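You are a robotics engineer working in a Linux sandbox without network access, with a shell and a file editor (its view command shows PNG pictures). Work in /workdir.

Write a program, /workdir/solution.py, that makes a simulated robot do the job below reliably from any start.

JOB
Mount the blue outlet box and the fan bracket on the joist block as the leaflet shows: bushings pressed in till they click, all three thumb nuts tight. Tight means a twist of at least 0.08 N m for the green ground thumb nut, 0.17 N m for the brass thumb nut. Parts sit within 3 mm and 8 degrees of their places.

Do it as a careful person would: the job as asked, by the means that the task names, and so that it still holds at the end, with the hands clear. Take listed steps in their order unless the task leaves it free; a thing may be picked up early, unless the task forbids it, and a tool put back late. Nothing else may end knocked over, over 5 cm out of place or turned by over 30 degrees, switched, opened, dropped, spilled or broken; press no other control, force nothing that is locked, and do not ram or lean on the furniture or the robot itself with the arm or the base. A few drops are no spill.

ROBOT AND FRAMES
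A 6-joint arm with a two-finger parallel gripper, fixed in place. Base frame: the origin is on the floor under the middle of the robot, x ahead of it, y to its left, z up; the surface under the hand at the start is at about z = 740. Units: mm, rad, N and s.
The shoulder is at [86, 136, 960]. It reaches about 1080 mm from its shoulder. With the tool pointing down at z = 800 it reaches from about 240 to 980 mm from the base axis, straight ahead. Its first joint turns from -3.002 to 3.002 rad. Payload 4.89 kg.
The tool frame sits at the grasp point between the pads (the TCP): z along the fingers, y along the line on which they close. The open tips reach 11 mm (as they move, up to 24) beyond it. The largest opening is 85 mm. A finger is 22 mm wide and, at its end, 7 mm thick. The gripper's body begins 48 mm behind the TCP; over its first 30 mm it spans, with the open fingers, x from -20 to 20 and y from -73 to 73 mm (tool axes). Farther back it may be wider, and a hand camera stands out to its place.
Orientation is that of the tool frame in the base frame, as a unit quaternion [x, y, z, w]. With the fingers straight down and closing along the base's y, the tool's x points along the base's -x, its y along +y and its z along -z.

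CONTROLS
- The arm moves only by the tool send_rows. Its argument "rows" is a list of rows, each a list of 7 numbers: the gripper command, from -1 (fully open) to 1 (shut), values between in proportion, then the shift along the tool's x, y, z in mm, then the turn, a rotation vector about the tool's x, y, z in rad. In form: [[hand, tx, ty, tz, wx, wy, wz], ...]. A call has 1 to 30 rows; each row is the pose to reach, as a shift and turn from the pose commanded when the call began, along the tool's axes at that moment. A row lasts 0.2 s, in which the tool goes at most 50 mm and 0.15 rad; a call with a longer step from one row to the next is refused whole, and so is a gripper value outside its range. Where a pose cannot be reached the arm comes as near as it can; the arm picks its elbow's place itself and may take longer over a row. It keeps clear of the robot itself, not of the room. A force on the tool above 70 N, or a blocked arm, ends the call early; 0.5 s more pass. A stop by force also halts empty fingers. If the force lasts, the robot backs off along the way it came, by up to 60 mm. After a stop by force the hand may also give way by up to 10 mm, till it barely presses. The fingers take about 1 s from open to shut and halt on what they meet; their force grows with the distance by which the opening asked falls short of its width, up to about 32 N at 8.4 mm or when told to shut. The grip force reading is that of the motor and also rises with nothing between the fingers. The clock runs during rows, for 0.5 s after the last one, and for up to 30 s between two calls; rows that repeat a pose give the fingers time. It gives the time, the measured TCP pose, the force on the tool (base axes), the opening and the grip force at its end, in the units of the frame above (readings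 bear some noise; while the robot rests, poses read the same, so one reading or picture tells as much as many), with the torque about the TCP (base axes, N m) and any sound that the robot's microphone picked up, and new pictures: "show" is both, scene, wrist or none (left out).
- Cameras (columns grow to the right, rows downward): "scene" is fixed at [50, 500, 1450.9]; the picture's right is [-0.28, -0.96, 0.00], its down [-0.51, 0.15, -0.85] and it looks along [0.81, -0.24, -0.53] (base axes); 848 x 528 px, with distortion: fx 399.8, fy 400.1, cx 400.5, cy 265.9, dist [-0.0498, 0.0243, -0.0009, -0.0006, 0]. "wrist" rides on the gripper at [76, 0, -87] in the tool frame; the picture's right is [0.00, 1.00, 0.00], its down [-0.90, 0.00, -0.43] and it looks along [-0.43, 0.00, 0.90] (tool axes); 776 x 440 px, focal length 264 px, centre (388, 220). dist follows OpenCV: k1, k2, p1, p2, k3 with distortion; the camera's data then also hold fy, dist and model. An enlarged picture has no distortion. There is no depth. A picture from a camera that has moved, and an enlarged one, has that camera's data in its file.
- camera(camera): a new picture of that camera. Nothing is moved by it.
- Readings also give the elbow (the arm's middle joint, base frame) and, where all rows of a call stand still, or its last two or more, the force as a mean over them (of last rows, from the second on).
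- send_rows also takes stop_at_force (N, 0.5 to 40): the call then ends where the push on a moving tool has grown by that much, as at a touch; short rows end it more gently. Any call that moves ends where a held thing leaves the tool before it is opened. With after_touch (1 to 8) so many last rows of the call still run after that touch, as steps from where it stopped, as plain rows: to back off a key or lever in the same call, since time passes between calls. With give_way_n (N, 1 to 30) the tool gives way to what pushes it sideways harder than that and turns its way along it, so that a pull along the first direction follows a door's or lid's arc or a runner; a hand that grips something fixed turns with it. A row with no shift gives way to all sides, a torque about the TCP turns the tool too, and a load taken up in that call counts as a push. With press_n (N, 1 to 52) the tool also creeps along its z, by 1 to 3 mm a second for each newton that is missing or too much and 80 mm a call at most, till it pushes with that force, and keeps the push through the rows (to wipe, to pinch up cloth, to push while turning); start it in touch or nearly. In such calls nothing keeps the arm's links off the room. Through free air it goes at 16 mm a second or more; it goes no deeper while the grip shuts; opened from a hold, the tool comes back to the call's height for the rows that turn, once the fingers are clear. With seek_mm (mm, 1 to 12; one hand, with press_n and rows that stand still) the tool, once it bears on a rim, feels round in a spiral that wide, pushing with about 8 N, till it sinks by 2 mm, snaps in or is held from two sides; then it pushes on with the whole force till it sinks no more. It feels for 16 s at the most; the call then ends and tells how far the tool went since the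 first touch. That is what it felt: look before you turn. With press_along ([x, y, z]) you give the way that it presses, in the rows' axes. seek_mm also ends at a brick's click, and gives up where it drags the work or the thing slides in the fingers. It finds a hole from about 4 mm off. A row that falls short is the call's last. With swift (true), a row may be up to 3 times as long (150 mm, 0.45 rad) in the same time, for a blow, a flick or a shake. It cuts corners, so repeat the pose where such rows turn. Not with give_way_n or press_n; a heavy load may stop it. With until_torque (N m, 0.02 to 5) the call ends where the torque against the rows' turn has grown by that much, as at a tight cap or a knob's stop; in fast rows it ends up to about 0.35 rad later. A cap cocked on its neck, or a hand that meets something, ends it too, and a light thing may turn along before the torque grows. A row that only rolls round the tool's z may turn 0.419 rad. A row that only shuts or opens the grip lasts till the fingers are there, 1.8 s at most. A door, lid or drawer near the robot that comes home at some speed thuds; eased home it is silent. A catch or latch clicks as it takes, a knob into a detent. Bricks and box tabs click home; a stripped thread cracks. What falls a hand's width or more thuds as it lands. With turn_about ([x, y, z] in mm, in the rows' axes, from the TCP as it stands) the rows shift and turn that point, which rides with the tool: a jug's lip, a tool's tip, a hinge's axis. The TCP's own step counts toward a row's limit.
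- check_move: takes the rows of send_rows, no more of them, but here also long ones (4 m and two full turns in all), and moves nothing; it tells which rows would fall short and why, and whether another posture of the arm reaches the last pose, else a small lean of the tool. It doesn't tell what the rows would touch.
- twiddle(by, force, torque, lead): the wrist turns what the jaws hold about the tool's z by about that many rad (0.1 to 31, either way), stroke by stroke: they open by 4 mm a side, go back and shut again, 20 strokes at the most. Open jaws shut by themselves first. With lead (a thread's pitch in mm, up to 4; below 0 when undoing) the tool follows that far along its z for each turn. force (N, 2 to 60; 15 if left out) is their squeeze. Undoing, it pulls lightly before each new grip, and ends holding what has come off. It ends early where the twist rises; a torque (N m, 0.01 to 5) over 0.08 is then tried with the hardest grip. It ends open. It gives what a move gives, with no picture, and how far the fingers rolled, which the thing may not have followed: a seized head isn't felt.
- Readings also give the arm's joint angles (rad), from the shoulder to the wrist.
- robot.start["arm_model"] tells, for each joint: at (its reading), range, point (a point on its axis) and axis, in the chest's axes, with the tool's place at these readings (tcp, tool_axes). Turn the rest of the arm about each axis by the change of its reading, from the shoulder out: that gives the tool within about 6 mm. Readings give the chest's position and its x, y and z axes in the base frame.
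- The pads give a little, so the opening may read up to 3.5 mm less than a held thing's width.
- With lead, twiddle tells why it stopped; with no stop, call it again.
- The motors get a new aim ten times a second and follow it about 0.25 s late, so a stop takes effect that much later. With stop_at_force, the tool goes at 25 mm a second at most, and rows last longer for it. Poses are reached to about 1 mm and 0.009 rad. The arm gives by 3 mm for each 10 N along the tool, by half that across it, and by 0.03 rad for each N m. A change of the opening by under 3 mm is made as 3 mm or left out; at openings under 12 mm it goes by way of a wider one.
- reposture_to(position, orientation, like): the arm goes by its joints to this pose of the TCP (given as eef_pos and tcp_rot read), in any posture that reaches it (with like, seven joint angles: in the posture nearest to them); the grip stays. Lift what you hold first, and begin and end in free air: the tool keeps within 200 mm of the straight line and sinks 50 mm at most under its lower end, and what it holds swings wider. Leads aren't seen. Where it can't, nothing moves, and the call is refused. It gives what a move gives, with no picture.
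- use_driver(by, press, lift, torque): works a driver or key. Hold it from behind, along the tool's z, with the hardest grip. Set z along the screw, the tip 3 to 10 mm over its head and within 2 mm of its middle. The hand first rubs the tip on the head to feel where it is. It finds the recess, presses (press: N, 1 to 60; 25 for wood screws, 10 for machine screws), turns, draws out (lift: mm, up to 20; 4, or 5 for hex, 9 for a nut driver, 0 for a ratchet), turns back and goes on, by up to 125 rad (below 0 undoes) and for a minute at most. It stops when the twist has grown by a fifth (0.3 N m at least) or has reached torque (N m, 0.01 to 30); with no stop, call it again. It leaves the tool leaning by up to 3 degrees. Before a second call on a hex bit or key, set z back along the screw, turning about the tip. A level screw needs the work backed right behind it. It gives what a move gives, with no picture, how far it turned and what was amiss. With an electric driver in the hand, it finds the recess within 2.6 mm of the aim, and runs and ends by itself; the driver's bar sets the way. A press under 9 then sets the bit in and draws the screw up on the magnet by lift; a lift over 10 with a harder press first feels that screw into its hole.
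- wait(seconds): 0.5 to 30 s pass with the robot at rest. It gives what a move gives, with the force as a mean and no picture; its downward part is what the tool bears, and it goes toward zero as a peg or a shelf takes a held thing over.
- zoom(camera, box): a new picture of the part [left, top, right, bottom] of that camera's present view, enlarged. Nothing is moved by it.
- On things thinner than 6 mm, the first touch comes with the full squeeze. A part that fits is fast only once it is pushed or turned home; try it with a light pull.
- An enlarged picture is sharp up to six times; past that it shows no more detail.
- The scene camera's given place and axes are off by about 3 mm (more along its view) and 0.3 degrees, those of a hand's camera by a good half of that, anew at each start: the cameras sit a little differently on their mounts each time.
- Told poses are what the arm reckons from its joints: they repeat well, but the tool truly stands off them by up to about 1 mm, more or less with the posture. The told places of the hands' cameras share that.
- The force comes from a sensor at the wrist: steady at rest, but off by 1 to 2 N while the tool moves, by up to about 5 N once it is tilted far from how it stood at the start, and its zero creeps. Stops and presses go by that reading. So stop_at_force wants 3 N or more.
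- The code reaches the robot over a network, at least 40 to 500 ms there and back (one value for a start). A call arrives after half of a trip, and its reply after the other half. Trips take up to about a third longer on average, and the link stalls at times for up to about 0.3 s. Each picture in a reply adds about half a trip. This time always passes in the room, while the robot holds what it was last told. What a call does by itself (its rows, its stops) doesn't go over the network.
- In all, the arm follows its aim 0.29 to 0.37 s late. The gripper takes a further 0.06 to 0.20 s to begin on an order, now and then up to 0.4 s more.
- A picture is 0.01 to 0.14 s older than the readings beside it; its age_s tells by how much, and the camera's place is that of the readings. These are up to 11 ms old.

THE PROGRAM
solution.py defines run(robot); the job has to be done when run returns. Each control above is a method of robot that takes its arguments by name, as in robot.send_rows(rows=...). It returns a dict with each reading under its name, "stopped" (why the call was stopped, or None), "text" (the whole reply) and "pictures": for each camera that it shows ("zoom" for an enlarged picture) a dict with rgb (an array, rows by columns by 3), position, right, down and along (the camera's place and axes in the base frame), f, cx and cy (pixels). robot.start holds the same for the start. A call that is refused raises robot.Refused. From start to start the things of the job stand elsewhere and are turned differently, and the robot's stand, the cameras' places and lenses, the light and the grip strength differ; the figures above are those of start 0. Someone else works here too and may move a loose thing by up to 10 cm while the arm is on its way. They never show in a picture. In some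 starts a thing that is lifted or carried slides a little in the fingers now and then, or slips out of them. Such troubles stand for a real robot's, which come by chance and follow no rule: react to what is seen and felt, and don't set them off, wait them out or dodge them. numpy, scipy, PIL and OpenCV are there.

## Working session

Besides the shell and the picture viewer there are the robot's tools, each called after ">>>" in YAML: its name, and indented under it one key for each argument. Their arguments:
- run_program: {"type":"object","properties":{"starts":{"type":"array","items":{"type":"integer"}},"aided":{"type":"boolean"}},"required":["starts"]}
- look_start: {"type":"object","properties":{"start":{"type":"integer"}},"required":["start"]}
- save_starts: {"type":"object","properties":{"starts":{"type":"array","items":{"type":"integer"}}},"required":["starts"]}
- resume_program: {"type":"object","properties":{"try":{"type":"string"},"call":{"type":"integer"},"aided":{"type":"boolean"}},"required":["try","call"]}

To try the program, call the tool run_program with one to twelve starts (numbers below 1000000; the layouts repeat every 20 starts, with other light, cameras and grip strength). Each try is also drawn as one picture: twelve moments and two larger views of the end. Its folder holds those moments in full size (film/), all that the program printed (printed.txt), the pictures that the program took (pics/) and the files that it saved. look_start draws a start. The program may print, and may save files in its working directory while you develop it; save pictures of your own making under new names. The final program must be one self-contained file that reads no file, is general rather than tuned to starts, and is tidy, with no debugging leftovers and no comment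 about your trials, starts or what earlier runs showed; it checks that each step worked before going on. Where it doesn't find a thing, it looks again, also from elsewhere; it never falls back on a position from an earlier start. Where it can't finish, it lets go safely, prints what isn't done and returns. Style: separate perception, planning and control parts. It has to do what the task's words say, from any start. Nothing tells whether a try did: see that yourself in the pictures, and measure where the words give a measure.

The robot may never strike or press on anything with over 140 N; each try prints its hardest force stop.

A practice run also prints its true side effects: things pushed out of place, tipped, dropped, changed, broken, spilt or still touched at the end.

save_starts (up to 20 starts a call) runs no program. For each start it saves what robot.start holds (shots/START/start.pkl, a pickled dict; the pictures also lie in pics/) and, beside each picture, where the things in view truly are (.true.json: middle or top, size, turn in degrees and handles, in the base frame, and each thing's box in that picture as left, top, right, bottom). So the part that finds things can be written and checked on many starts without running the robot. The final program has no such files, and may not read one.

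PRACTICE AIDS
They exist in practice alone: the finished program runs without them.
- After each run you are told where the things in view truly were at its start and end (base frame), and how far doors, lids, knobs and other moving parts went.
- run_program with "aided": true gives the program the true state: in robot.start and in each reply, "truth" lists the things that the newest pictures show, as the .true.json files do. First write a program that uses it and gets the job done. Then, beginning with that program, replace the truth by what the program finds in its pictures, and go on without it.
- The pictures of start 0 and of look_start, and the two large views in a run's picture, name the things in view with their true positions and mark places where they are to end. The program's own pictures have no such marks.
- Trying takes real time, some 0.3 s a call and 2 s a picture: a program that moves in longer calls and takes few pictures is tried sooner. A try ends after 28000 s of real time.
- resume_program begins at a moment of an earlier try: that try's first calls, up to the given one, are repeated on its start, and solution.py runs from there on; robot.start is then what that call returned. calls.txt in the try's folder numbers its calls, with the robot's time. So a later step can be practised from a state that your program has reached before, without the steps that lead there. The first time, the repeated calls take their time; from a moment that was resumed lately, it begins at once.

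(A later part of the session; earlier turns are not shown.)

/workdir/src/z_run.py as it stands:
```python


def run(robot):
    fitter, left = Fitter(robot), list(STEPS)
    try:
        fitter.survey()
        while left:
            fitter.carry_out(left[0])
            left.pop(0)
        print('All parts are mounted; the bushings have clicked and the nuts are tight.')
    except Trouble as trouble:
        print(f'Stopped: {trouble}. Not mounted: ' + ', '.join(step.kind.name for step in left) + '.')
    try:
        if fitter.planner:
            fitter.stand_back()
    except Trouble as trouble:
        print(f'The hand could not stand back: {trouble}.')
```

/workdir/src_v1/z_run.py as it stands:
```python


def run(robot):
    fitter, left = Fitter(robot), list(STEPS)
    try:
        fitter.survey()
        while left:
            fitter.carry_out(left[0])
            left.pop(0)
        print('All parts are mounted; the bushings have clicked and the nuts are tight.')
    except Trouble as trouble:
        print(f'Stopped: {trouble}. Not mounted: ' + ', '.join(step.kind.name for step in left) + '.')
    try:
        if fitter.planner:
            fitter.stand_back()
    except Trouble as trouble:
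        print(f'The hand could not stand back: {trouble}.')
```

```bash
cd /workdir && ls && wc -l src/*.py && cat build.py && cat src/d_survey.py
```

```text
b_inspect.py
b_survey.py
bench_lib.py
build.py
corr2.pkl
dev.py
geo.py
mont.py
nm.py
pics
rep.py
runs
shots
solution.py
src
src_v1
start0
t1.py
t10.py
t11.py
t12.py
t13.py
t14.py
t15.py
t16.py
t17.py
t2.py
t20.py
t21.py
t22.py
t23.py
t3.py
t4.py
t5.py
t6.py
t7.py
t8.py
t9.py
tab.py
tails
xlib.py
  224 src/a_geometry.py
  112 src/b_models.py
  226 src/c_vision.py
  380 src/d_survey.py
  172 src/e_bench.py
  281 src/f_plan.py
  123 src/g_arm.py
  448 src/i_job.py
   17 src/z_run.py
 1983 total
"""python3 build.py [tail.py]: solution.py from src/, with a dev tail in place of src/z_run.py"""
import glob,sys
src=''.join(open(f).read() for f in sorted(glob.glob('/workdir/src/[a-y]_*.py')))
if len(sys.argv)>1: src+='\n\n'+open('/workdir/tails/common.py').read()+open('/workdir/tails/wrap.py').read()+open('/workdir/tails/'+sys.argv[1]).read()
else: src+=open('/workdir/src/z_run.py').read()
compile(src,'solution.py','exec')
open('/workdir/solution.py','w').write(src)
print(len(src.splitlines()),'lines')


# ======================================================================================
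# Perception: finding the board, the parts and the obstacles
# ======================================================================================

TALLEST_THING = 290


def tint(rgb):
    """A colour without its brightness: how much red and green exceed blue, in logarithms."""
    return np.log((rgb[..., :2] + 4) / (rgb[..., 2:] + 4))


def board_guesses(views, table, count=3):
    """Likely bench frames: where a grey board's outline stands out from the wooden table."""
    cell, half = 8.0, 200
    grid = np.stack(np.meshgrid(*[np.arange(-half, half) * cell] * 2, indexing='ij'), -1)
    points = np.dstack([grid, np.full(grid.shape[:2], table + BOARD_TOP - TABLE_TOP)])
    total, weight = np.zeros((2, *grid.shape[:2]), np.float32)
    for view in views:
        pixels = view.project(points)
        clear = sample(view.clear_of_hand().astype(np.float32), pixels) > 0.99
        near = (300 / np.linalg.norm(points - view.eye, axis=-1)) ** 6 * clear * view.holds(pixels)
        total += near * tint(sample(cv2.blur(view.rgb, (3, 3)), pixels))[..., 0]
        weight += near
    seen = (weight > 1e-4).astype(np.float32)
    wood = total / np.maximum(weight, 1e-9)
    blur = lambda image: cv2.GaussianBlur(image, (0, 0), 8)
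    contrast = np.clip(wood - blur(wood * seen) / (blur(seen) + 1e-6), -0.15, 0.15) * seen
    patch = grid[half - 55:half + 56, half - 55:half + 56]
    matches = []
    for angle in np.arange(0, 360, 4) * DEG:
        x, y = np.moveaxis(patch @ turn(angle * Z)[:2, :2], -1, 0)
        rim = np.maximum(np.abs(x - 25) - 120, np.abs(y) - 360)
        block = np.maximum(np.abs(x) - 68, np.abs(y) - 95)
        template = np.sign(rim) * (np.abs(rim) < 36) + 1.0 * (block < -10)
        scores = cv2.filter2D(contrast, -1, template.astype(np.float32))
        scores[grid @ turn(angle * Z)[:2, 0] < 200] = 0
        spot = np.unravel_index(np.argmax(scores), scores.shape)
        matches.append((scores[spot], shift(*grid[spot], table - TABLE_TOP) @ turn(angle * Z)))
    frames = []
    for _, frame in sorted(matches, key=lambda match: -match[0]):
        if all(length(frame[:3, 3] - other[:3, 3]) > 60 for other in frames):
            frames.append(frame)
    return frames[:count]


def pixel_grid(view):
    return np.stack(np.meshgrid(*(np.arange(n) for n in view.size)), -1)


def board_rim(local):
    """The distance of bench points from the board's outline, below 0 inside it."""
    return np.maximum(np.abs(local[..., 0] - 25) - 120, np.abs(local[..., 1]) - 360)


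def silhouette(view, bodies, growth=0):
    """A mask of the pixels within the bodies' outlines, grown by about so many mm."""
    mask = np.zeros(view.rgb.shape[:2], np.uint8)
    for shape, place in bodies:
        points = carry(place, shape.middle + (shape.points - shape.middle) * (1 + growth / shape.radius))
        if ((points - view.eye) @ view.pose[:3, 2]).min() > 10:
            cv2.fillConvexPoly(mask, cv2.convexHull(view.project(points).astype(np.int32)), 1)
    return mask > 0


def bare_ground(view, bench):
    """A mask of the pixels that show only the table, the board and the kit."""
    pixels = pixel_grid(view)
    usable = view.clear_of_hand() & (view.ray(pixels)[..., 2] < -0.3)
    local = carry(inverse(bench.frame), view.on_plane(pixels, bench.table))
    rim = board_rim(local)
    smooth = cv2.GaussianBlur(view.rgb, (0, 0), 1.2)
    light, tints = np.log(smooth.mean(2) + 10), tint(smooth)
    layers = np.dstack([light, 1.5 * tints])
    steep = np.sqrt(sum(np.gradient(layers, axis=axis) ** 2 for axis in (0, 1)).sum(2))
    bare = usable & (rim < 8)
    border = usable & (rim > 10) & (rim < 60) & (local[..., 0] < 150)
    if border.sum() > 200:
        woody = ((np.linalg.norm(tints - np.median(tints[border], axis=0), axis=-1) < 0.2)
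                 & (light > np.median(light[border]) - 0.7) & (steep < 0.05))
        labels, count = ndimage.label(ndimage.binary_opening(usable & woody))
        in_front = np.bincount(labels[local[..., 0] < 130], minlength=count + 1) > 1200
        bare |= ndimage.binary_dilation(in_front[labels] & (labels > 0), iterations=2)
    bare |= silhouette(view, bench.standing(), 8)
    disc = cv2.getStructuringElement(cv2.MORPH_ELLIPSE, (13, 13))
    return usable & (cv2.morphologyEx(bare.astype(np.uint8), cv2.MORPH_CLOSE, disc) > 0)


def obstacle_heights(views, bench):
    """How high things may rise over the table: no ray to bare ground passes through them.

    What cannot be seen through is taken to rise away from the robot no more steeply than a
    propped leaflet, and a wall is taken to stand where the table ends.
    """
    cells = np.stack(np.meshgrid(*(np.arange(n) + 0.5 for n in bench.CELLS[:2]), indexing='ij'), -1)
    local = bench.CORNER + np.dstack([cells, 0 * cells[..., 0]]) * bench.CELL
    ground = carry(bench.frame, local)
    levels = np.arange(0, TALLEST_THING, bench.CELL)
    taken = np.ones((*ground.shape[:2], len(levels)), bool)
    for view in views:
        bare = np.pad(bare_ground(view, bench), 1).astype(np.float32)
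        for index, level in enumerate(levels):
            taken[..., index] &= sample(bare, view.project(ground + level * Z) + 1) < 0.9
    table = ~taken[..., 0]
    rows = np.flatnonzero(table.mean(1) > 0.25)
    heights = np.zeros(table.shape)
    for row in range(rows[0] + 2, rows[-1] + 1):
        cap = np.maximum(heights[row - 1] + 2.2 * bench.CELL, 50)
        heights[row] = ((levels + bench.CELL) * (taken[row] & (levels < cap[:, None]))).max(1)
        heights[row] = np.minimum(heights[row], cap)
    heights[rows[-1] + 1:] = np.inf
    return heights


def board_grey(views, bench):
    """The board's colour in the pictures, against which other colours are judged."""
    points = carry(bench.frame, [(x, y, BOARD_TOP) for x in range(-80, 140, 20)
                                 for y in range(-340, 350, 20) if abs(y) > 130])
    colours = []
    for view in views:
        pixels = view.project(points)
        clear = sample(view.clear_of_hand().astype(np.float32), pixels[None])[0] > 0.9
        colours.append(sample(view.rgb, pixels[None])[0][clear & view.holds(pixels)])
    return np.median(np.vstack(colours), axis=0)


def looks(colour, rgb, grey):
    """Which pixels may show a thing of the named colour."""
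    red, green = np.moveaxis(tint(rgb) - tint(grey), -1, 0)
    neutral = (red > -0.3) & (np.abs(red - 1.3 * green) < 0.25)
    return {'red': red - green > 0.55,
            'green': (green - red > 0.25) & (green > 0.25),
            'blue': (red < -0.3) & (green < -0.15),
            'brass': (red > 0.75) & (green > 0.5) & (red - green < 0.55),
            'white': neutral & (red < 0.35),
            'steel': neutral & (red < 0.7),
            'black': neutral & (red < 0.6)}[colour]


def contrasts(view, bench, span):
    """How much lighter each pixel is than the ground around it, and how different in tint."""
    if ('contrasts', span) not in view.slopes:
        scale = view.scale_at(view.on_plane(view.size / 2, bench.table))
        shrink = min(1.0, 21 / (scale * span))
        shrunk = lambda image: cv2.resize(image.astype(np.float32), None, fx=shrink, fy=shrink,
                                          interpolation=cv2.INTER_AREA)
        pixels, back = pixel_grid(view), inverse(bench.frame)
        top, foot = (board_rim(carry(back, view.on_plane(pixels, bench.table + z))) for z in (9, 0))
        clear = view.clear_of_hand() & ~silhouette(view, view.screens[:2], 2)
        smooth = cv2.GaussianBlur(view.rgb, (0, 0), 0.8)
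        light, colour = np.zeros((2, *top.shape), np.float32) + [[[np.inf]]]
        board, table = top < -2, np.minimum(top, foot) > 2
        for own, other in ((board, table), (table, board)):
            unknown = shrunk(own & clear) < 0.99
            if not unknown.all():
                nearest = ndimage.distance_transform_edt(unknown, None, False, True)
                filled = shrunk(view.rgb)[tuple(nearest)].astype(np.uint8)
                ground = cv2.resize(cv2.medianBlur(filled, 21).astype(np.float32), tuple(view.size))
                lighter = np.log((smooth.mean(2) + 8) / (ground.mean(2) + 8))
                unlike = np.linalg.norm(tint(smooth) - tint(ground), axis=-1)
                better = ~other & (np.hypot(lighter, unlike) < np.hypot(light, colour))
                light[better], colour[better] = lighter[better], unlike[better]
        light[~board & ~table] = np.maximum(light[~board & ~table], 0)
        view.slopes['contrasts', span] = [np.where(clear & np.isfinite(image), image, 0)
                                          for image in (light, colour)]
    return view.slopes['contrasts', span]


def evidence_of(view, kind, bench):
    """From 0 to 1, how much each pixel stands out from the ground in a part's colour."""
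    coloured = looks(kind.colour, cv2.GaussianBlur(view.rgb, (0, 0), 0.8), bench.grey)
    if kind.colour in ('blue', 'red', 'green', 'brass'):
        return coloured.astype(np.float32)
    light, colour = contrasts(view, bench, 200 if kind in LARGE else 80)
    shade = {'black': 1.3, 'steel': 0.6, 'white': 0.0}[kind.colour]
    contrast = np.hypot(np.maximum(light * (kind.colour != 'black'), -shade * light), colour)
    return (coloured * np.clip(contrast / 0.15 - 1, 0, 1)).astype(np.float32)


def circle(radius, z=0.0, angles=np.arange(0, 360, 30) * DEG):
    return np.c_[radius * np.cos(angles), radius * np.sin(angles), z + 0 * angles]


def bore_darkness(view, bench):
    """For each pixel, how much darker it is than all of a spacer's top around it would be."""
    light = np.log(cv2.GaussianBlur(view.rgb, (0, 0), 0.8).mean(2) + 10)
    tops = view.on_plane(pixel_grid(view)[::2, ::2], bench.table + 40)
    ring = np.min([sample(light, view.project(tops + offset)) for offset in circle(5.5)], axis=0)
    return cv2.resize(ring, tuple(view.size)) - cv2.dilate(light, np.ones((5, 5)))


def sightings(view, kind, bench):
    """(strength, point) of the spots that may be a part of a kind."""
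    scale = view.scale_at(view.on_plane(view.size / 2, bench.table))
    known = [body for body in view.screens if body.shape is not PEGS]
    free = view.clear_of_hand() & ~silhouette(view, known, 2)
    spread, height = kind.shape.radius * scale / 3, kind.shape.middle[2]
    cues = [(cv2.GaussianBlur(evidence_of(view, kind, bench) * free, (0, 0), spread), 0.15, height)]
    if kind is STEEL_SPACER:
        cues.append((bore_darkness(view, bench) * free * 2, 1.4, 2 * height))
    found = []
    for evidence, least, level in cues:
        peaks = (evidence == ndimage.maximum_filter(evidence, int(4 * spread))) & (evidence > least)
        for strength, ray in zip(evidence[peaks], view.ray(np.argwhere(peaks)[:, ::-1])):
            if ray[2] < -0.5:
                point = bench.hit(view.eye, ray) + ray * level / ray[2] + (height - level) * Z
                if kind in LARGE or bench.room_gaps(point[None])[0] > -16:
                    found.append((strength * ray[2] ** 2, point))
    return found


STANDING, LYING, LEANING = ((5, 5, 0.7, 0.004, 0.004, 0.3), (0.7, 5, 5, 0.3, 0.01, 0.3),
                            (5, 5, 5, 0.2, 0.2, 0.3))


def postures(kind, may_lean):
    """(rotation, spread) for the ways in which a part can rest."""
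    if kind in LARGE:
        return [(turn(angle * DEG * Z), LEANING if may_lean else STANDING)
                for angle in range(0, 180 if kind is OUTLET_BOX else 360, 10)]
    ways = [(turn(side * np.pi * X), STANDING) for side in range(2 - kind.flips)]
    tilts = [(90, 15, LYING)] * (kind is not WIDE_WASHER)
    if may_lean:
        tilts += [(tilt, 30, LEANING) for tilt in ((20, 40, 75) if tilts else (20, 40))]
    for tilt, step, spread in tilts:
        ways += [(turn(angle * DEG * Z) @ turn(tilt * DEG * Y), spread)
                 for angle in range(0, 180 if kind.flips and tilt == 90 else 360, step)]
    return ways


def rested(view, shape, place, bench):
    """The pose moved along the line of sight until the part bears on what lies under it."""
    sight = carry(place, shape.middle) - view.eye
    for _ in range(3):
        place = shift(-bench.hover(carry(place, shape.points)) * sight / sight[2]) @ place
    return place


def sheen_features(view, place):
    place = right_way_up(STEEL_SPACER, place)
    eye = carry(inverse(place), view.eye)
    smooth = cv2.GaussianBlur(view.rgb, (0, 0), 0.8)
    shade = lambda points: np.log(sample(smooth, view.project(carry(place, np.array(points)))) + 10)
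    bore = shade([circle(5.7, 36), circle(1.5, 36)]).mean(2)
    angles = heading(eye) + np.linspace(-1, 1, 9)
    side = shade([circle(7, z, angles) for z in np.arange(3, 34, 2.0)])
    ends = shade([circle(7, z, angles) for z in (-3, 39)])
    mean = side.mean(0)
    grey = tint(np.exp(mean) - 10) - tint(bench_grey[0])
    return (bore[0].min() - bore[1].max(), mean.std(0).mean(), side.std(0).mean(), np.sqrt(((ends - mean) ** 2).mean((1, 2))).min(), mean.max(0).mean() - np.log(bench_grey[0] + 10).mean(), *np.median(grey, 0))


bench_grey = [None]


def stands_out(view, kind, place, bench):
    """From 0 to 1, how well a part's outline holds what shows in its colour, and all of it."""
    evidence, body = evidence_of(view, kind, bench), [Body(kind.shape, place)]
    inside = silhouette(view, body)
    around = silhouette(view, body, 5) & ~silhouette(view, body, 1.5)
    if kind.colour == 'steel':
        around &= contrasts(view, bench, 80)[0] > -0.1
    filled = min(evidence[inside].sum() / (inside.sum() + 1) / (0.4 if kind.colour in ('steel', 'black') else 0.7), 1)
    share = float(filled * (1 - evidence[around].sum() / (around.sum() + 20)))
    return share ** 0.4 if kind is FAN_BRACKET else share


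def recognise(view, kind, point, bench, radius):
    """The likeliest pose of a part within a radius of a point, with how sure that is."""
    shape, ray = kind.shape, unit(point - view.eye)
    foot = bench.hit(view.eye, ray)
    may_lean = (abs(board_rim(carry(inverse(bench.frame), point))) < shape.radius + 8
                or gaps(view.screens, point[None], 100)[0] < shape.radius + 2)
    matches = []
    for rotation, spread in postures(kind, may_lean):
        height = foot[2] - carry(rotation, shape.points - shape.middle)[:, 2].min()
        middle = foot + ray * (height - foot[2]) / ray[2]
        guess = shift(middle) @ rotation @ shift(-shape.middle)
        matches.append((*slide(view, shape, guess, radius), spread))
    matches.sort(key=lambda match: -match[0])
    fits = []
    for spread in (STANDING, LYING, LEANING):
        for score, place, _ in [match for match in matches if match[2] is spread][:2]:
            if kind in LARGE and may_lean:
                place = rock(view, shape, score, place, Z)
            for reach in (1.2 + shape.radius / 40, 1.0):
                fit = fit_pose([view], shape, rested(view, shape, place, bench), reach, spread)
                place = fit.pose
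            fits.append((fit, spread))
    if kind in LARGE:
        fit, spread = max(fits, key=lambda pair: pair[0].merit)
        twin = fit.pose @ turn(np.pi / (2 if kind is OUTLET_BOX else 1) * Z)
        fits.append((fit_pose([view], shape, twin, 2.0, spread), spread))
    things = []
    for fit, spread in fits:
        place = rested(view, shape, fit.pose, bench)
        sureness = float(fit.support * stands_out(view, kind, fit.pose, bench))
        if length(place[:3, 3] - fit.pose[:3, 3]) > 3 + 0.03 * length(point - view.eye):
            sureness /= 2
        merit = (fit.merit + 20) * sureness * (0.85 if spread is LEANING else 1)
        things.append((merit, Thing(kind, right_way_up(kind, place), sureness)))
    return max(things, key=lambda pair: pair[0])[1]


def triangulate(views, kind, guesses, bench):
    """The part's pose that suits all views best, with how sure the least sure view is of it."""
    shape = kind.shape
    fits = [fit_pose(views, shape, fit_pose(views, shape, guess, 2.5).pose, 1.0) for guess in guesses]
    place = right_way_up(kind, max(fits, key=lambda fit: fit.merit).pose)
    if tilt_of(place) < (1.2 if kind in LARGE else 4.5) * DEG:
        middle = shift(carry(place, shape.middle))
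        upright = middle @ swing(place[:3, 2], Z) @ inverse(middle) @ place
        place = fit_pose(views, shape, upright, 1.0, (4, 4, 4, 1e-4, 1e-4, 0.2)).pose
    sureness = min(support_of(view, shape, place) * stands_out(view, kind, place, bench)
                   for view in views)
    return Thing(kind, place, sureness * (abs(bench.hover(carry(place, shape.points))) < 4))


def support_of(view, shape, place):
    """How well a picture confirms a pose, allowing for the arm's small errors."""
    return fit_pose([view], shape, place, 0.8, (0.3, 0.3, 0.3, 0.005, 0.005, 0.005)).support


def right_way_up(kind, place):
    if kind.flips and place[2, 2] < 0:
        return place @ shift(kind.shape.middle) @ turn(np.pi * X) @ shift(-kind.shape.middle)
    return place


def find_parts(views, wanted, bench):
    """What passes for parts in the views, the surest first; wanted counts them by kind."""
    found = []
    for view in views:
        view.screens = bench.standing()
    for kind, count in wanted.items():
        seen = [(*sighting, view) for view in views for sighting in sightings(view, kind, bench)]
        tried, sure, size = [], [], kind.shape.radius
        for _, point, view in sorted(seen, key=lambda sighting: -sighting[0]):
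            if len(sure) >= count or len(tried) >= (8 if kind in LARGE else 30):
                break
            settled = [thing.middle for thing in found if thing.sureness > 0.7]
            if sum(length(point - old) < size for old in tried + 3 * settled) < 3:
                tried.append(point)
                found.append(recognise(view, kind, point, bench, 0.3 * size + 6))
                sure += found[-1:] * (found[-1].sureness > 0.7)
    distinct = []
    for thing in sorted(found, key=lambda thing: -thing.sureness):
        if thing.sureness > 0.3 and all(
                length(thing.middle - other.middle)
                > 0.55 * (thing.kind.shape.radius + other.kind.shape.radius) for other in distinct):
            distinct.append(thing)
    return distinct


def held_part(view, kind, grip):
    """The fit of a part in the fingers, in the tool frame; it may have slid between the pads."""
    shape, tool, large = kind.shape, view.tool, kind in LARGE
    firm = (3, 3, 1.5, 0.03, 0.03, 0.05) if large else (2, 0.2, 0.3, 0.01, 0.01, 0.01)
    loose = (4, 4, 4, 0.2, 0.2, 0.2) if large else (3, 0.2, 3, 0.01, 0.2, 0.01)
    fit = fit_pose([view], shape, tool @ grip, 1.5, firm)
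    if fit.support < 0.75:
        pads = shift(0, 0, tip_reach(kind.width) - 5)
        guesses = [tool @ pads @ shift(0, 0, down) @ turn(angle * DEG * Y) @ inverse(pads) @ grip
                   for down in (-3, 0, 3, 6) for angle in range(-24, 25, 6 if large else 12)]
        matches = sorted((slide(view, shape, guess, 6, tool[:3, 2]) for guess in guesses),
                         key=lambda match: -match[0])
        for _, place in matches[:3]:
            aside = ((inverse(tool) @ place)[1, 3] - grip[1, 3]) * tool[:3, 1]
            other = fit_pose([view], shape, shift(-aside) @ place, 1.5, loose)
            if other.support > max(fit.support + 0.15, 0.5):
                fit = other
    return fit._replace(pose=inverse(tool) @ fit.pose)


def drift_of(view, body):
    """How far sideways a known body shows from where the arm's readings put it."""
    fit = fit_pose([view], *body, 1.2, (0.8, 0.8, 0.01, 1e-4, 1e-4, 1e-4))
    return (fit.pose - body.pose)[:3, 3] * (fit.support > 0.4)
```

```bash
cd /workdir && cat src/a_geometry.py src/b_models.py
```

```text
"""Mounts the outlet box and the fan bracket on the joist block, in the leaflet's order.

Parts of this file: geometry and part models, perception, planning, control, the job.
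Lengths are in mm and angles in rad; a pose is a 4 x 4 matrix.
"""
from collections import namedtuple
from functools import lru_cache
from itertools import product

import cv2
import numpy as np
from scipy import ndimage
from scipy.spatial.transform import Rotation

# ======================================================================================
# Geometry
# ======================================================================================

X, Y, Z = np.eye(3)
DEG = np.pi / 180


def unit(v):
    v = np.asarray(v, float)
    return v / np.maximum(np.linalg.norm(v, axis=-1, keepdims=True), 1e-12)


def length(v):
    return float(np.linalg.norm(v))


def angle_between(a, b):
    return float(np.arccos(np.clip(unit(a) @ unit(b), -1, 1)))


def wrap(angle):
    return (angle + np.pi) % (2 * np.pi) - np.pi


def pose(rotation=np.eye(3), position=(0, 0, 0)):
    matrix = np.eye(4)
    matrix[:3, :3], matrix[:3, 3] = rotation, position
    return matrix


def shift(*offset):
    return pose(position=np.ravel(offset))


def turn(vector):
    return pose(cv2.Rodrigues(np.asarray(vector, float))[0])


def twist(vector):
    """The pose for a shift followed by a rotation vector."""
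    return shift(vector[:3]) @ turn(vector[3:])


def untwist(matrix):
    return np.r_[matrix[:3, 3], Rotation.from_matrix(matrix[:3, :3]).as_rotvec()]


def inverse(matrix):
    rotation = matrix[:3, :3].T
    return pose(rotation, -rotation @ matrix[:3, 3])


def carry(matrix, points):
    return np.asarray(points) @ matrix[:3, :3].T + matrix[:3, 3]


def swing(start, end):
    """The shortest rotation that takes one direction to another."""
    axis = np.cross(start, end)
    if length(axis) < 1e-9:
        axis = np.cross(start, X if abs(start[0]) < 0.9 else Y)
    return turn(unit(axis) * angle_between(start, end))


def blend(start, end, share):
    return start @ twist(untwist(inverse(start) @ end) * share)


def heading(vector):
    return float(np.arctan2(vector[1], vector[0]))


def tilt_of(matrix):
    return angle_between(matrix[:3, 2], Z)


class Cone:
    """An upright frustum."""

    def __init__(self, x, y, r0, z0, r1, z1):
        self.x, self.y, self.r0, self.z0, self.r1, self.z1 = x, y, r0, z0, r1, z1
        self.slope = (r1 - r0) / (z1 - z0)

    def distance(self, p, overlap=0.0):
        z = p[..., 2]
        radius = self.r0 + self.slope * (np.clip(z, self.z0, self.z1) - self.z0)
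        side = np.hypot(p[..., 0] - self.x, p[..., 1] - self.y) - radius
        return combine(side, np.maximum(self.z0 - z, z - self.z1) - overlap)

    def curves(self, step):
        for r, z in ((self.r0, self.z0), (self.r1, self.z1)):
            a = np.linspace(0, 2 * np.pi, max(12, int(2 * np.pi * r / step)), endpoint=False)
            yield (np.c_[self.x + r * np.cos(a), self.y + r * np.sin(a), z + 0 * a],
                   np.c_[-np.sin(a), np.cos(a), 0 * a])

    def outline(self, eye, step):
        """The two lines along which an eye sees the mantle end."""
        away = np.hypot(eye[0] - self.x, eye[1] - self.y)
        if self.slope or away < 1.5 * self.r0:
            return
        for sign in (-1, 1):
            a = heading(eye[:2] - (self.x, self.y)) + sign * np.arccos(self.r0 / away)
            x, y = self.x + self.r0 * np.cos(a), self.y + self.r0 * np.sin(a)
            yield segment((x, y, self.z0), (x, y, self.z1), step)


class Prism:
    """A convex polygon (counter-clockwise) drawn out along the last of the given axes."""

    def __init__(self, corners, low, high, axes=(0, 1, 2)):
        self.corners, self.low, self.high = np.array(corners, float), low, high
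        self.axes = list(axes)
        sides = unit(np.roll(self.corners, -1, 0) - self.corners)
        self.normals = np.c_[sides[:, 1], -sides[:, 0]]
        self.offsets = (self.normals * self.corners).sum(1)

    def distance(self, p, overlap=0.0):
        u, v, w = (p[..., axis] for axis in self.axes)
        side = np.maximum.reduce([u * a + v * b - c
                                  for (a, b), c in zip(self.normals, self.offsets)])
        return combine(side, np.maximum(self.low - w, w - self.high) - overlap)

    def curves(self, step):
        order = np.argsort(self.axes)
        for a, b in zip(self.corners, np.roll(self.corners, -1, 0)):
            for start, end in (((*a, self.low), (*b, self.low)), ((*a, self.high), (*b, self.high)),
                               ((*a, self.low), (*a, self.high))):
                yield segment(np.array(start)[order], np.array(end)[order], step)

    def outline(self, eye, step):
        return ()


def combine(side, end):
    both = np.hypot(np.maximum(side, 0), np.maximum(end, 0))
    return both + np.minimum(np.maximum(side, end), 0)


def segment(start, end, step):
    start, end = np.array(start, float), np.array(end, float)
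    count = int(round(length(end - start) / step))
    shares = (np.arange(count)[:, None] + 0.5) / max(count, 1)
    return start + shares * (end - start), np.tile(unit(end - start), (count, 1))


def slab(x0, x1, y0, y1, z0, z1):
    return Prism([(x0, y0), (x1, y0), (x1, y1), (x0, y1)], z0, z1)


def lathe(profile, at=(0, 0)):
    """The cones of a turned piece, from its (radius, height) profile."""
    return [Cone(*at, *a, *b) for a, b in zip(profile, profile[1:]) if b[1] > a[1]]


def rod(radius, z0, z1, at=(0, 0)):
    return lathe([(radius, z0), (radius, z1)], at)


class Shape:
    """Solids less cuts, plus things set into the cuts, with the edges that a camera can see."""

    def __init__(self, solids, cuts=(), inserts=(), step=2.0):
        self.solids, self.cuts, self.inserts, self.step = solids, list(cuts), list(inserts), step
        curves = [c for piece in solids + self.cuts + self.inserts for c in piece.curves(step)]
        points, tangents = (np.vstack(column) for column in zip(*curves))
        keep = np.zeros(len(points), bool)
        keep[np.unique(points.round(2) + 0.0, axis=0, return_index=True)[1]] = True
        keep &= self.on_surface(points)
        self.points, self.tangents = points[keep], tangents[keep]
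        self.middle = (self.points.min(0) + self.points.max(0)) / 2
        self.radius = np.linalg.norm(self.points - self.middle, axis=1).max()

    def distance(self, p):
        """About the signed distance of points from the surface."""
        d = np.minimum.reduce([piece.distance(p) for piece in self.solids])
        for piece in self.cuts:
            d = np.maximum(d, -piece.distance(p, 0.3))
        for piece in self.inserts:
            d = np.minimum(d, piece.distance(p))
        return d

    def on_surface(self, points):
        around = self.distance(points[:, None] + 0.3 * np.array(list(product((-1, 1), repeat=3))))
        return (around.min(1) < -0.05) & (around.max(1) > 0.05)

    def hides(self, points, eye):
        """Which points lie behind this shape for the eye (all in the shape's frame)."""
        rays = unit(eye - points)
        along = ((self.middle - points) * rays).sum(1)
        chord = self.radius ** 2 + along ** 2 - ((self.middle - points) ** 2).sum(1)
        near = (chord > 0) & (along + np.sqrt(np.abs(chord)) > 0.5)
        half = np.sqrt(chord[near])
        first = np.maximum(along[near] - half, 0.5)
        last = np.minimum(along[near] + half, np.linalg.norm(eye - points[near], axis=1))
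        shares = np.linspace(0, 1, int(np.clip(2 * self.radius, 24, 90))) ** 1.6
        steps = first[:, None] + (last - first)[:, None] * shares
        samples = points[near, None] + steps[..., None] * rays[near, None]
        hidden = np.zeros(len(points), bool)
        hidden[near] = (self.distance(samples.astype(np.float32)) < -0.08).any(1)
        return hidden

    def edges_from(self, eye):
        """The points and tangents of the edges that are in sight of the eye."""
        lines = [line for piece in self.solids + self.inserts
                 for line in piece.outline(eye, self.step)]
        points = np.vstack([self.points] + [line[0] for line in lines])
        tangents = np.vstack([self.tangents] + [line[1] for line in lines])
        seen = ~self.hides(points, eye) & (self.distance(points) < 0.1)
        return points[seen], tangents[seen]


# ======================================================================================
# Models of the kit and of the hand
# ======================================================================================

def mirrored(corners):
    """A polygon that is symmetric about both axes, from its corners in the first quadrant."""
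    half = corners + [(-x, y) for x, y in corners[::-1]]
    return half + [(-x, -y) for x, y in half]


def both_sides(profile, half_width):
    """A profile in the y-z plane and its mirror image, drawn out along x."""
    return [Prism(corners, -half_width, half_width, (1, 2, 0))
            for corners in (profile, [(-y, z) for y, z in profile[::-1]])]


# The bench frame lies in the middle of the block's top: x away from the robot, z up.
STUDS = [(42.0, -42.0), (-42.0, 42.0)]
CABLE_HOLES = [(28.0, 28.0), (-28.0, -28.0)]
STUD_TOP, BOARD_TOP, TABLE_TOP = 62.0, -46.0, -55.0
BOX_FLOOR, BOX_RIM, BOSS_TOP, GROUND_STUD_TOP = 2.7, 37.5, 7.0, 13.4

BLOCK = Shape([slab(-68, 68, -95, 95, -38, 0)]
              + [c for at in STUDS for c in lathe([(2.9, 0), (2.9, 61), (1.6, STUD_TOP)], at)],
              [c for at in CABLE_HOLES for c in rod(13.4, -38, 0, at)], step=4)
BLOCK_FOOT = Shape([slab(-72, 72, -110, 110, BOARD_TOP, -38)], step=8)
BOARD = Shape([slab(-95, 145, -360, 360, TABLE_TOP, BOARD_TOP)], step=10)
PEGS = Shape([c for x in (-30, 30) for c in rod(6.5, BOARD_TOP, BOARD_TOP + 9, (x, -230))]
             + [c for y in (186, 245) for c in rod(3, BOARD_TOP, BOARD_TOP + 14, (-38, y))])

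# The parts' frames lie in the middle of their undersides, z up as they are mounted.
BOX = Shape([slab(-59.3, 59.3, -59.3, 59.3, 0, BOX_RIM)],
            [slab(-56.7, 56.7, -56.7, 56.7, BOX_FLOOR, BOX_RIM)]
            + [c for at in STUDS for c in rod(4.2, 0, BOX_FLOOR, at)]
            + [c for at in CABLE_HOLES for c in rod(11.4, 0, BOX_FLOOR, at)],
            lathe([(6.8, BOX_FLOOR), (6.8, BOSS_TOP), (2.3, BOSS_TOP), (2.3, 12.6),
                   (1.6, GROUND_STUD_TOP)]),
            step=3.5)
BRACKET_HOLES = [(59.4, 0.0), (-59.4, 0.0)]
BRACKET = Shape([Prism(mirrored([(72.6, 10.5), (68.6, 13.7), (14, 35)]), 0, 3)] + rod(26, 40, 50)
                + both_sides([(29.4, 3), (32.2, 3), (26, 40), (23.2, 40)], 9.6),
                [c for at in BRACKET_HOLES for c in rod(3.8, 0, 3, at)] + rod(13.8, 0, 3)
                + lathe([(22.3, 40), (16.5, 50)]) + [slab(0, 30, -12, 12, 40, 50)], step=2.5)
GREEN = Shape(lathe([(7.1, 0), (7.1, 5), (9.8, 5), (9.8, 14.2), (9.1, 15)]), rod(2.9, 0, 15),
              step=1.3)
BRASS = Shape(lathe([(7.6, 0), (7.6, 5), (11.9, 5), (11.9, 14.2), (11.2, 15)]), rod(3.4, 0, 15),
              step=1.5)
BUSHING = Shape(lathe([(10.6, 0), (10.6, 6), (14.1, 6), (14.1, 18)]),
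                lathe([(7, 0), (7, 17), (8, 18)]), step=2)
SPACER = Shape(rod(7, 0, 36), lathe([(4.35, 0), (3.5, 0.85), (3.5, 35.15), (4.35, 36)]), step=1.5)
ISOLATOR = Shape(rod(11, 0, 9), lathe([(4.7, 0), (3.7, 1), (3.7, 8), (4.7, 9)]), step=1.5)
WASHER = Shape(rod(11, 0, 2), rod(3.8, 0, 2), step=1.5)

# width: across the jaws; band: the heights between which the jaws bear on it;
# tips: how far above its underside the fingertips end; flips: both ends are alike.
Kind = namedtuple('Kind', 'name shape colour width band tips flips')
OUTLET_BOX = Kind('blue outlet box', BOX, 'blue', 2.6, (15, BOX_RIM), 15, False)
FAN_BRACKET = Kind('fan bracket', BRACKET, 'black', 52, (40, 50), 39.5, False)
GREEN_NUT = Kind('green ground thumb nut', GREEN, 'green', 19.6, (5, 14.2), 4, False)
BRASS_NUT = Kind('brass thumb nut', BRASS, 'brass', 23.8, (5, 14.2), 5, False)
CABLE_BUSHING = Kind('cable bushing', BUSHING, 'white', 28.2, (6, 18), 9, False)
STEEL_SPACER = Kind('steel spacer', SPACER, 'steel', 14, (0, 36), 24, True)
RUBBER_ISOLATOR = Kind('rubber isolator', ISOLATOR, 'red', 22, (0, 9), 1.5, True)
WIDE_WASHER = Kind('wide washer', WASHER, 'steel', 22, (0, 2), -2.5, True)
LARGE = (OUTLET_BOX, FAN_BRACKET)
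SMALL = (GREEN_NUT, BRASS_NUT, RUBBER_ISOLATOR, CABLE_BUSHING, WIDE_WASHER, STEEL_SPACER)

FULL_OPENING, PAD_HALF_WIDTH = 85.0, 11.0
CAMERA_PITCH = 25.5 * DEG
CAMERA_MOUNT = shift(75.1, 0, -87.2) @ turn(-CAMERA_PITCH * Y) @ turn(np.pi / 2 * Z)


def tip_reach(opening):
    """How far the fingertips reach beyond the TCP."""
    return np.sqrt(57.15 ** 2 - (opening / 2 - 4.9) ** 2) - 32.3


@lru_cache(None)
def fingers(opening):
    """The pads, their linkages and the palm, in the tool frame."""
    y, z = opening / 2, tip_reach(opening)
    outer = max(63, y + 31)
    return Shape(
        both_sides([(y, z - 38), (y + 6.5, z - 38), (y + 6.5, z), (y, z)], PAD_HALF_WIDTH)
        + both_sides([(y + 5, z - 40), (y + 13, z - 40), (y + 13, z - 6), (y + 5, z - 6)], 7.5)
        + both_sides([(min(y, 7), -87), (40, -100), (outer, -72 - y / 2), (y + 33, z - 45),
                      (y + 15, z - 38), (y, z - 38)], 14)
        + [Prism([(-42, -100), (42, -100), (42, -80), (25, -50), (-25, -50), (-42, -80)],
                 -19.5, 19.5, (1, 2, 0))], step=4)


def skin(shape, step):
    """Points all over a shape's surface."""
    axes = [np.arange(a - step, b + step, step)
            for a, b in zip(shape.points.min(0), shape.points.max(0))]
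    grid = np.stack(np.meshgrid(*axes), -1).reshape(-1, 3)
    depth = shape.distance(grid)
    return np.vstack([shape.points, grid[(depth <= 0) & (depth > -step)]])


HAND_BODY = skin(Shape(rod(38.5, -215, -100) + [slab(62, 100, -13, 13, -120, -84),
                                                slab(36, 70, -6, 6, -130, -105),
                                                slab(-55, -30, -15, 15, -125, -84)], step=10), 12)


@lru_cache(None)
def hand_points(opening):
    """Points on the hand, and the gap that each should keep from things."""
    points = np.vstack([skin(fingers(opening), 6), HAND_BODY])
    return points, 0.7 + 0.045 * np.maximum(tip_reach(opening) - points[:, 2] - 12, 0)
```

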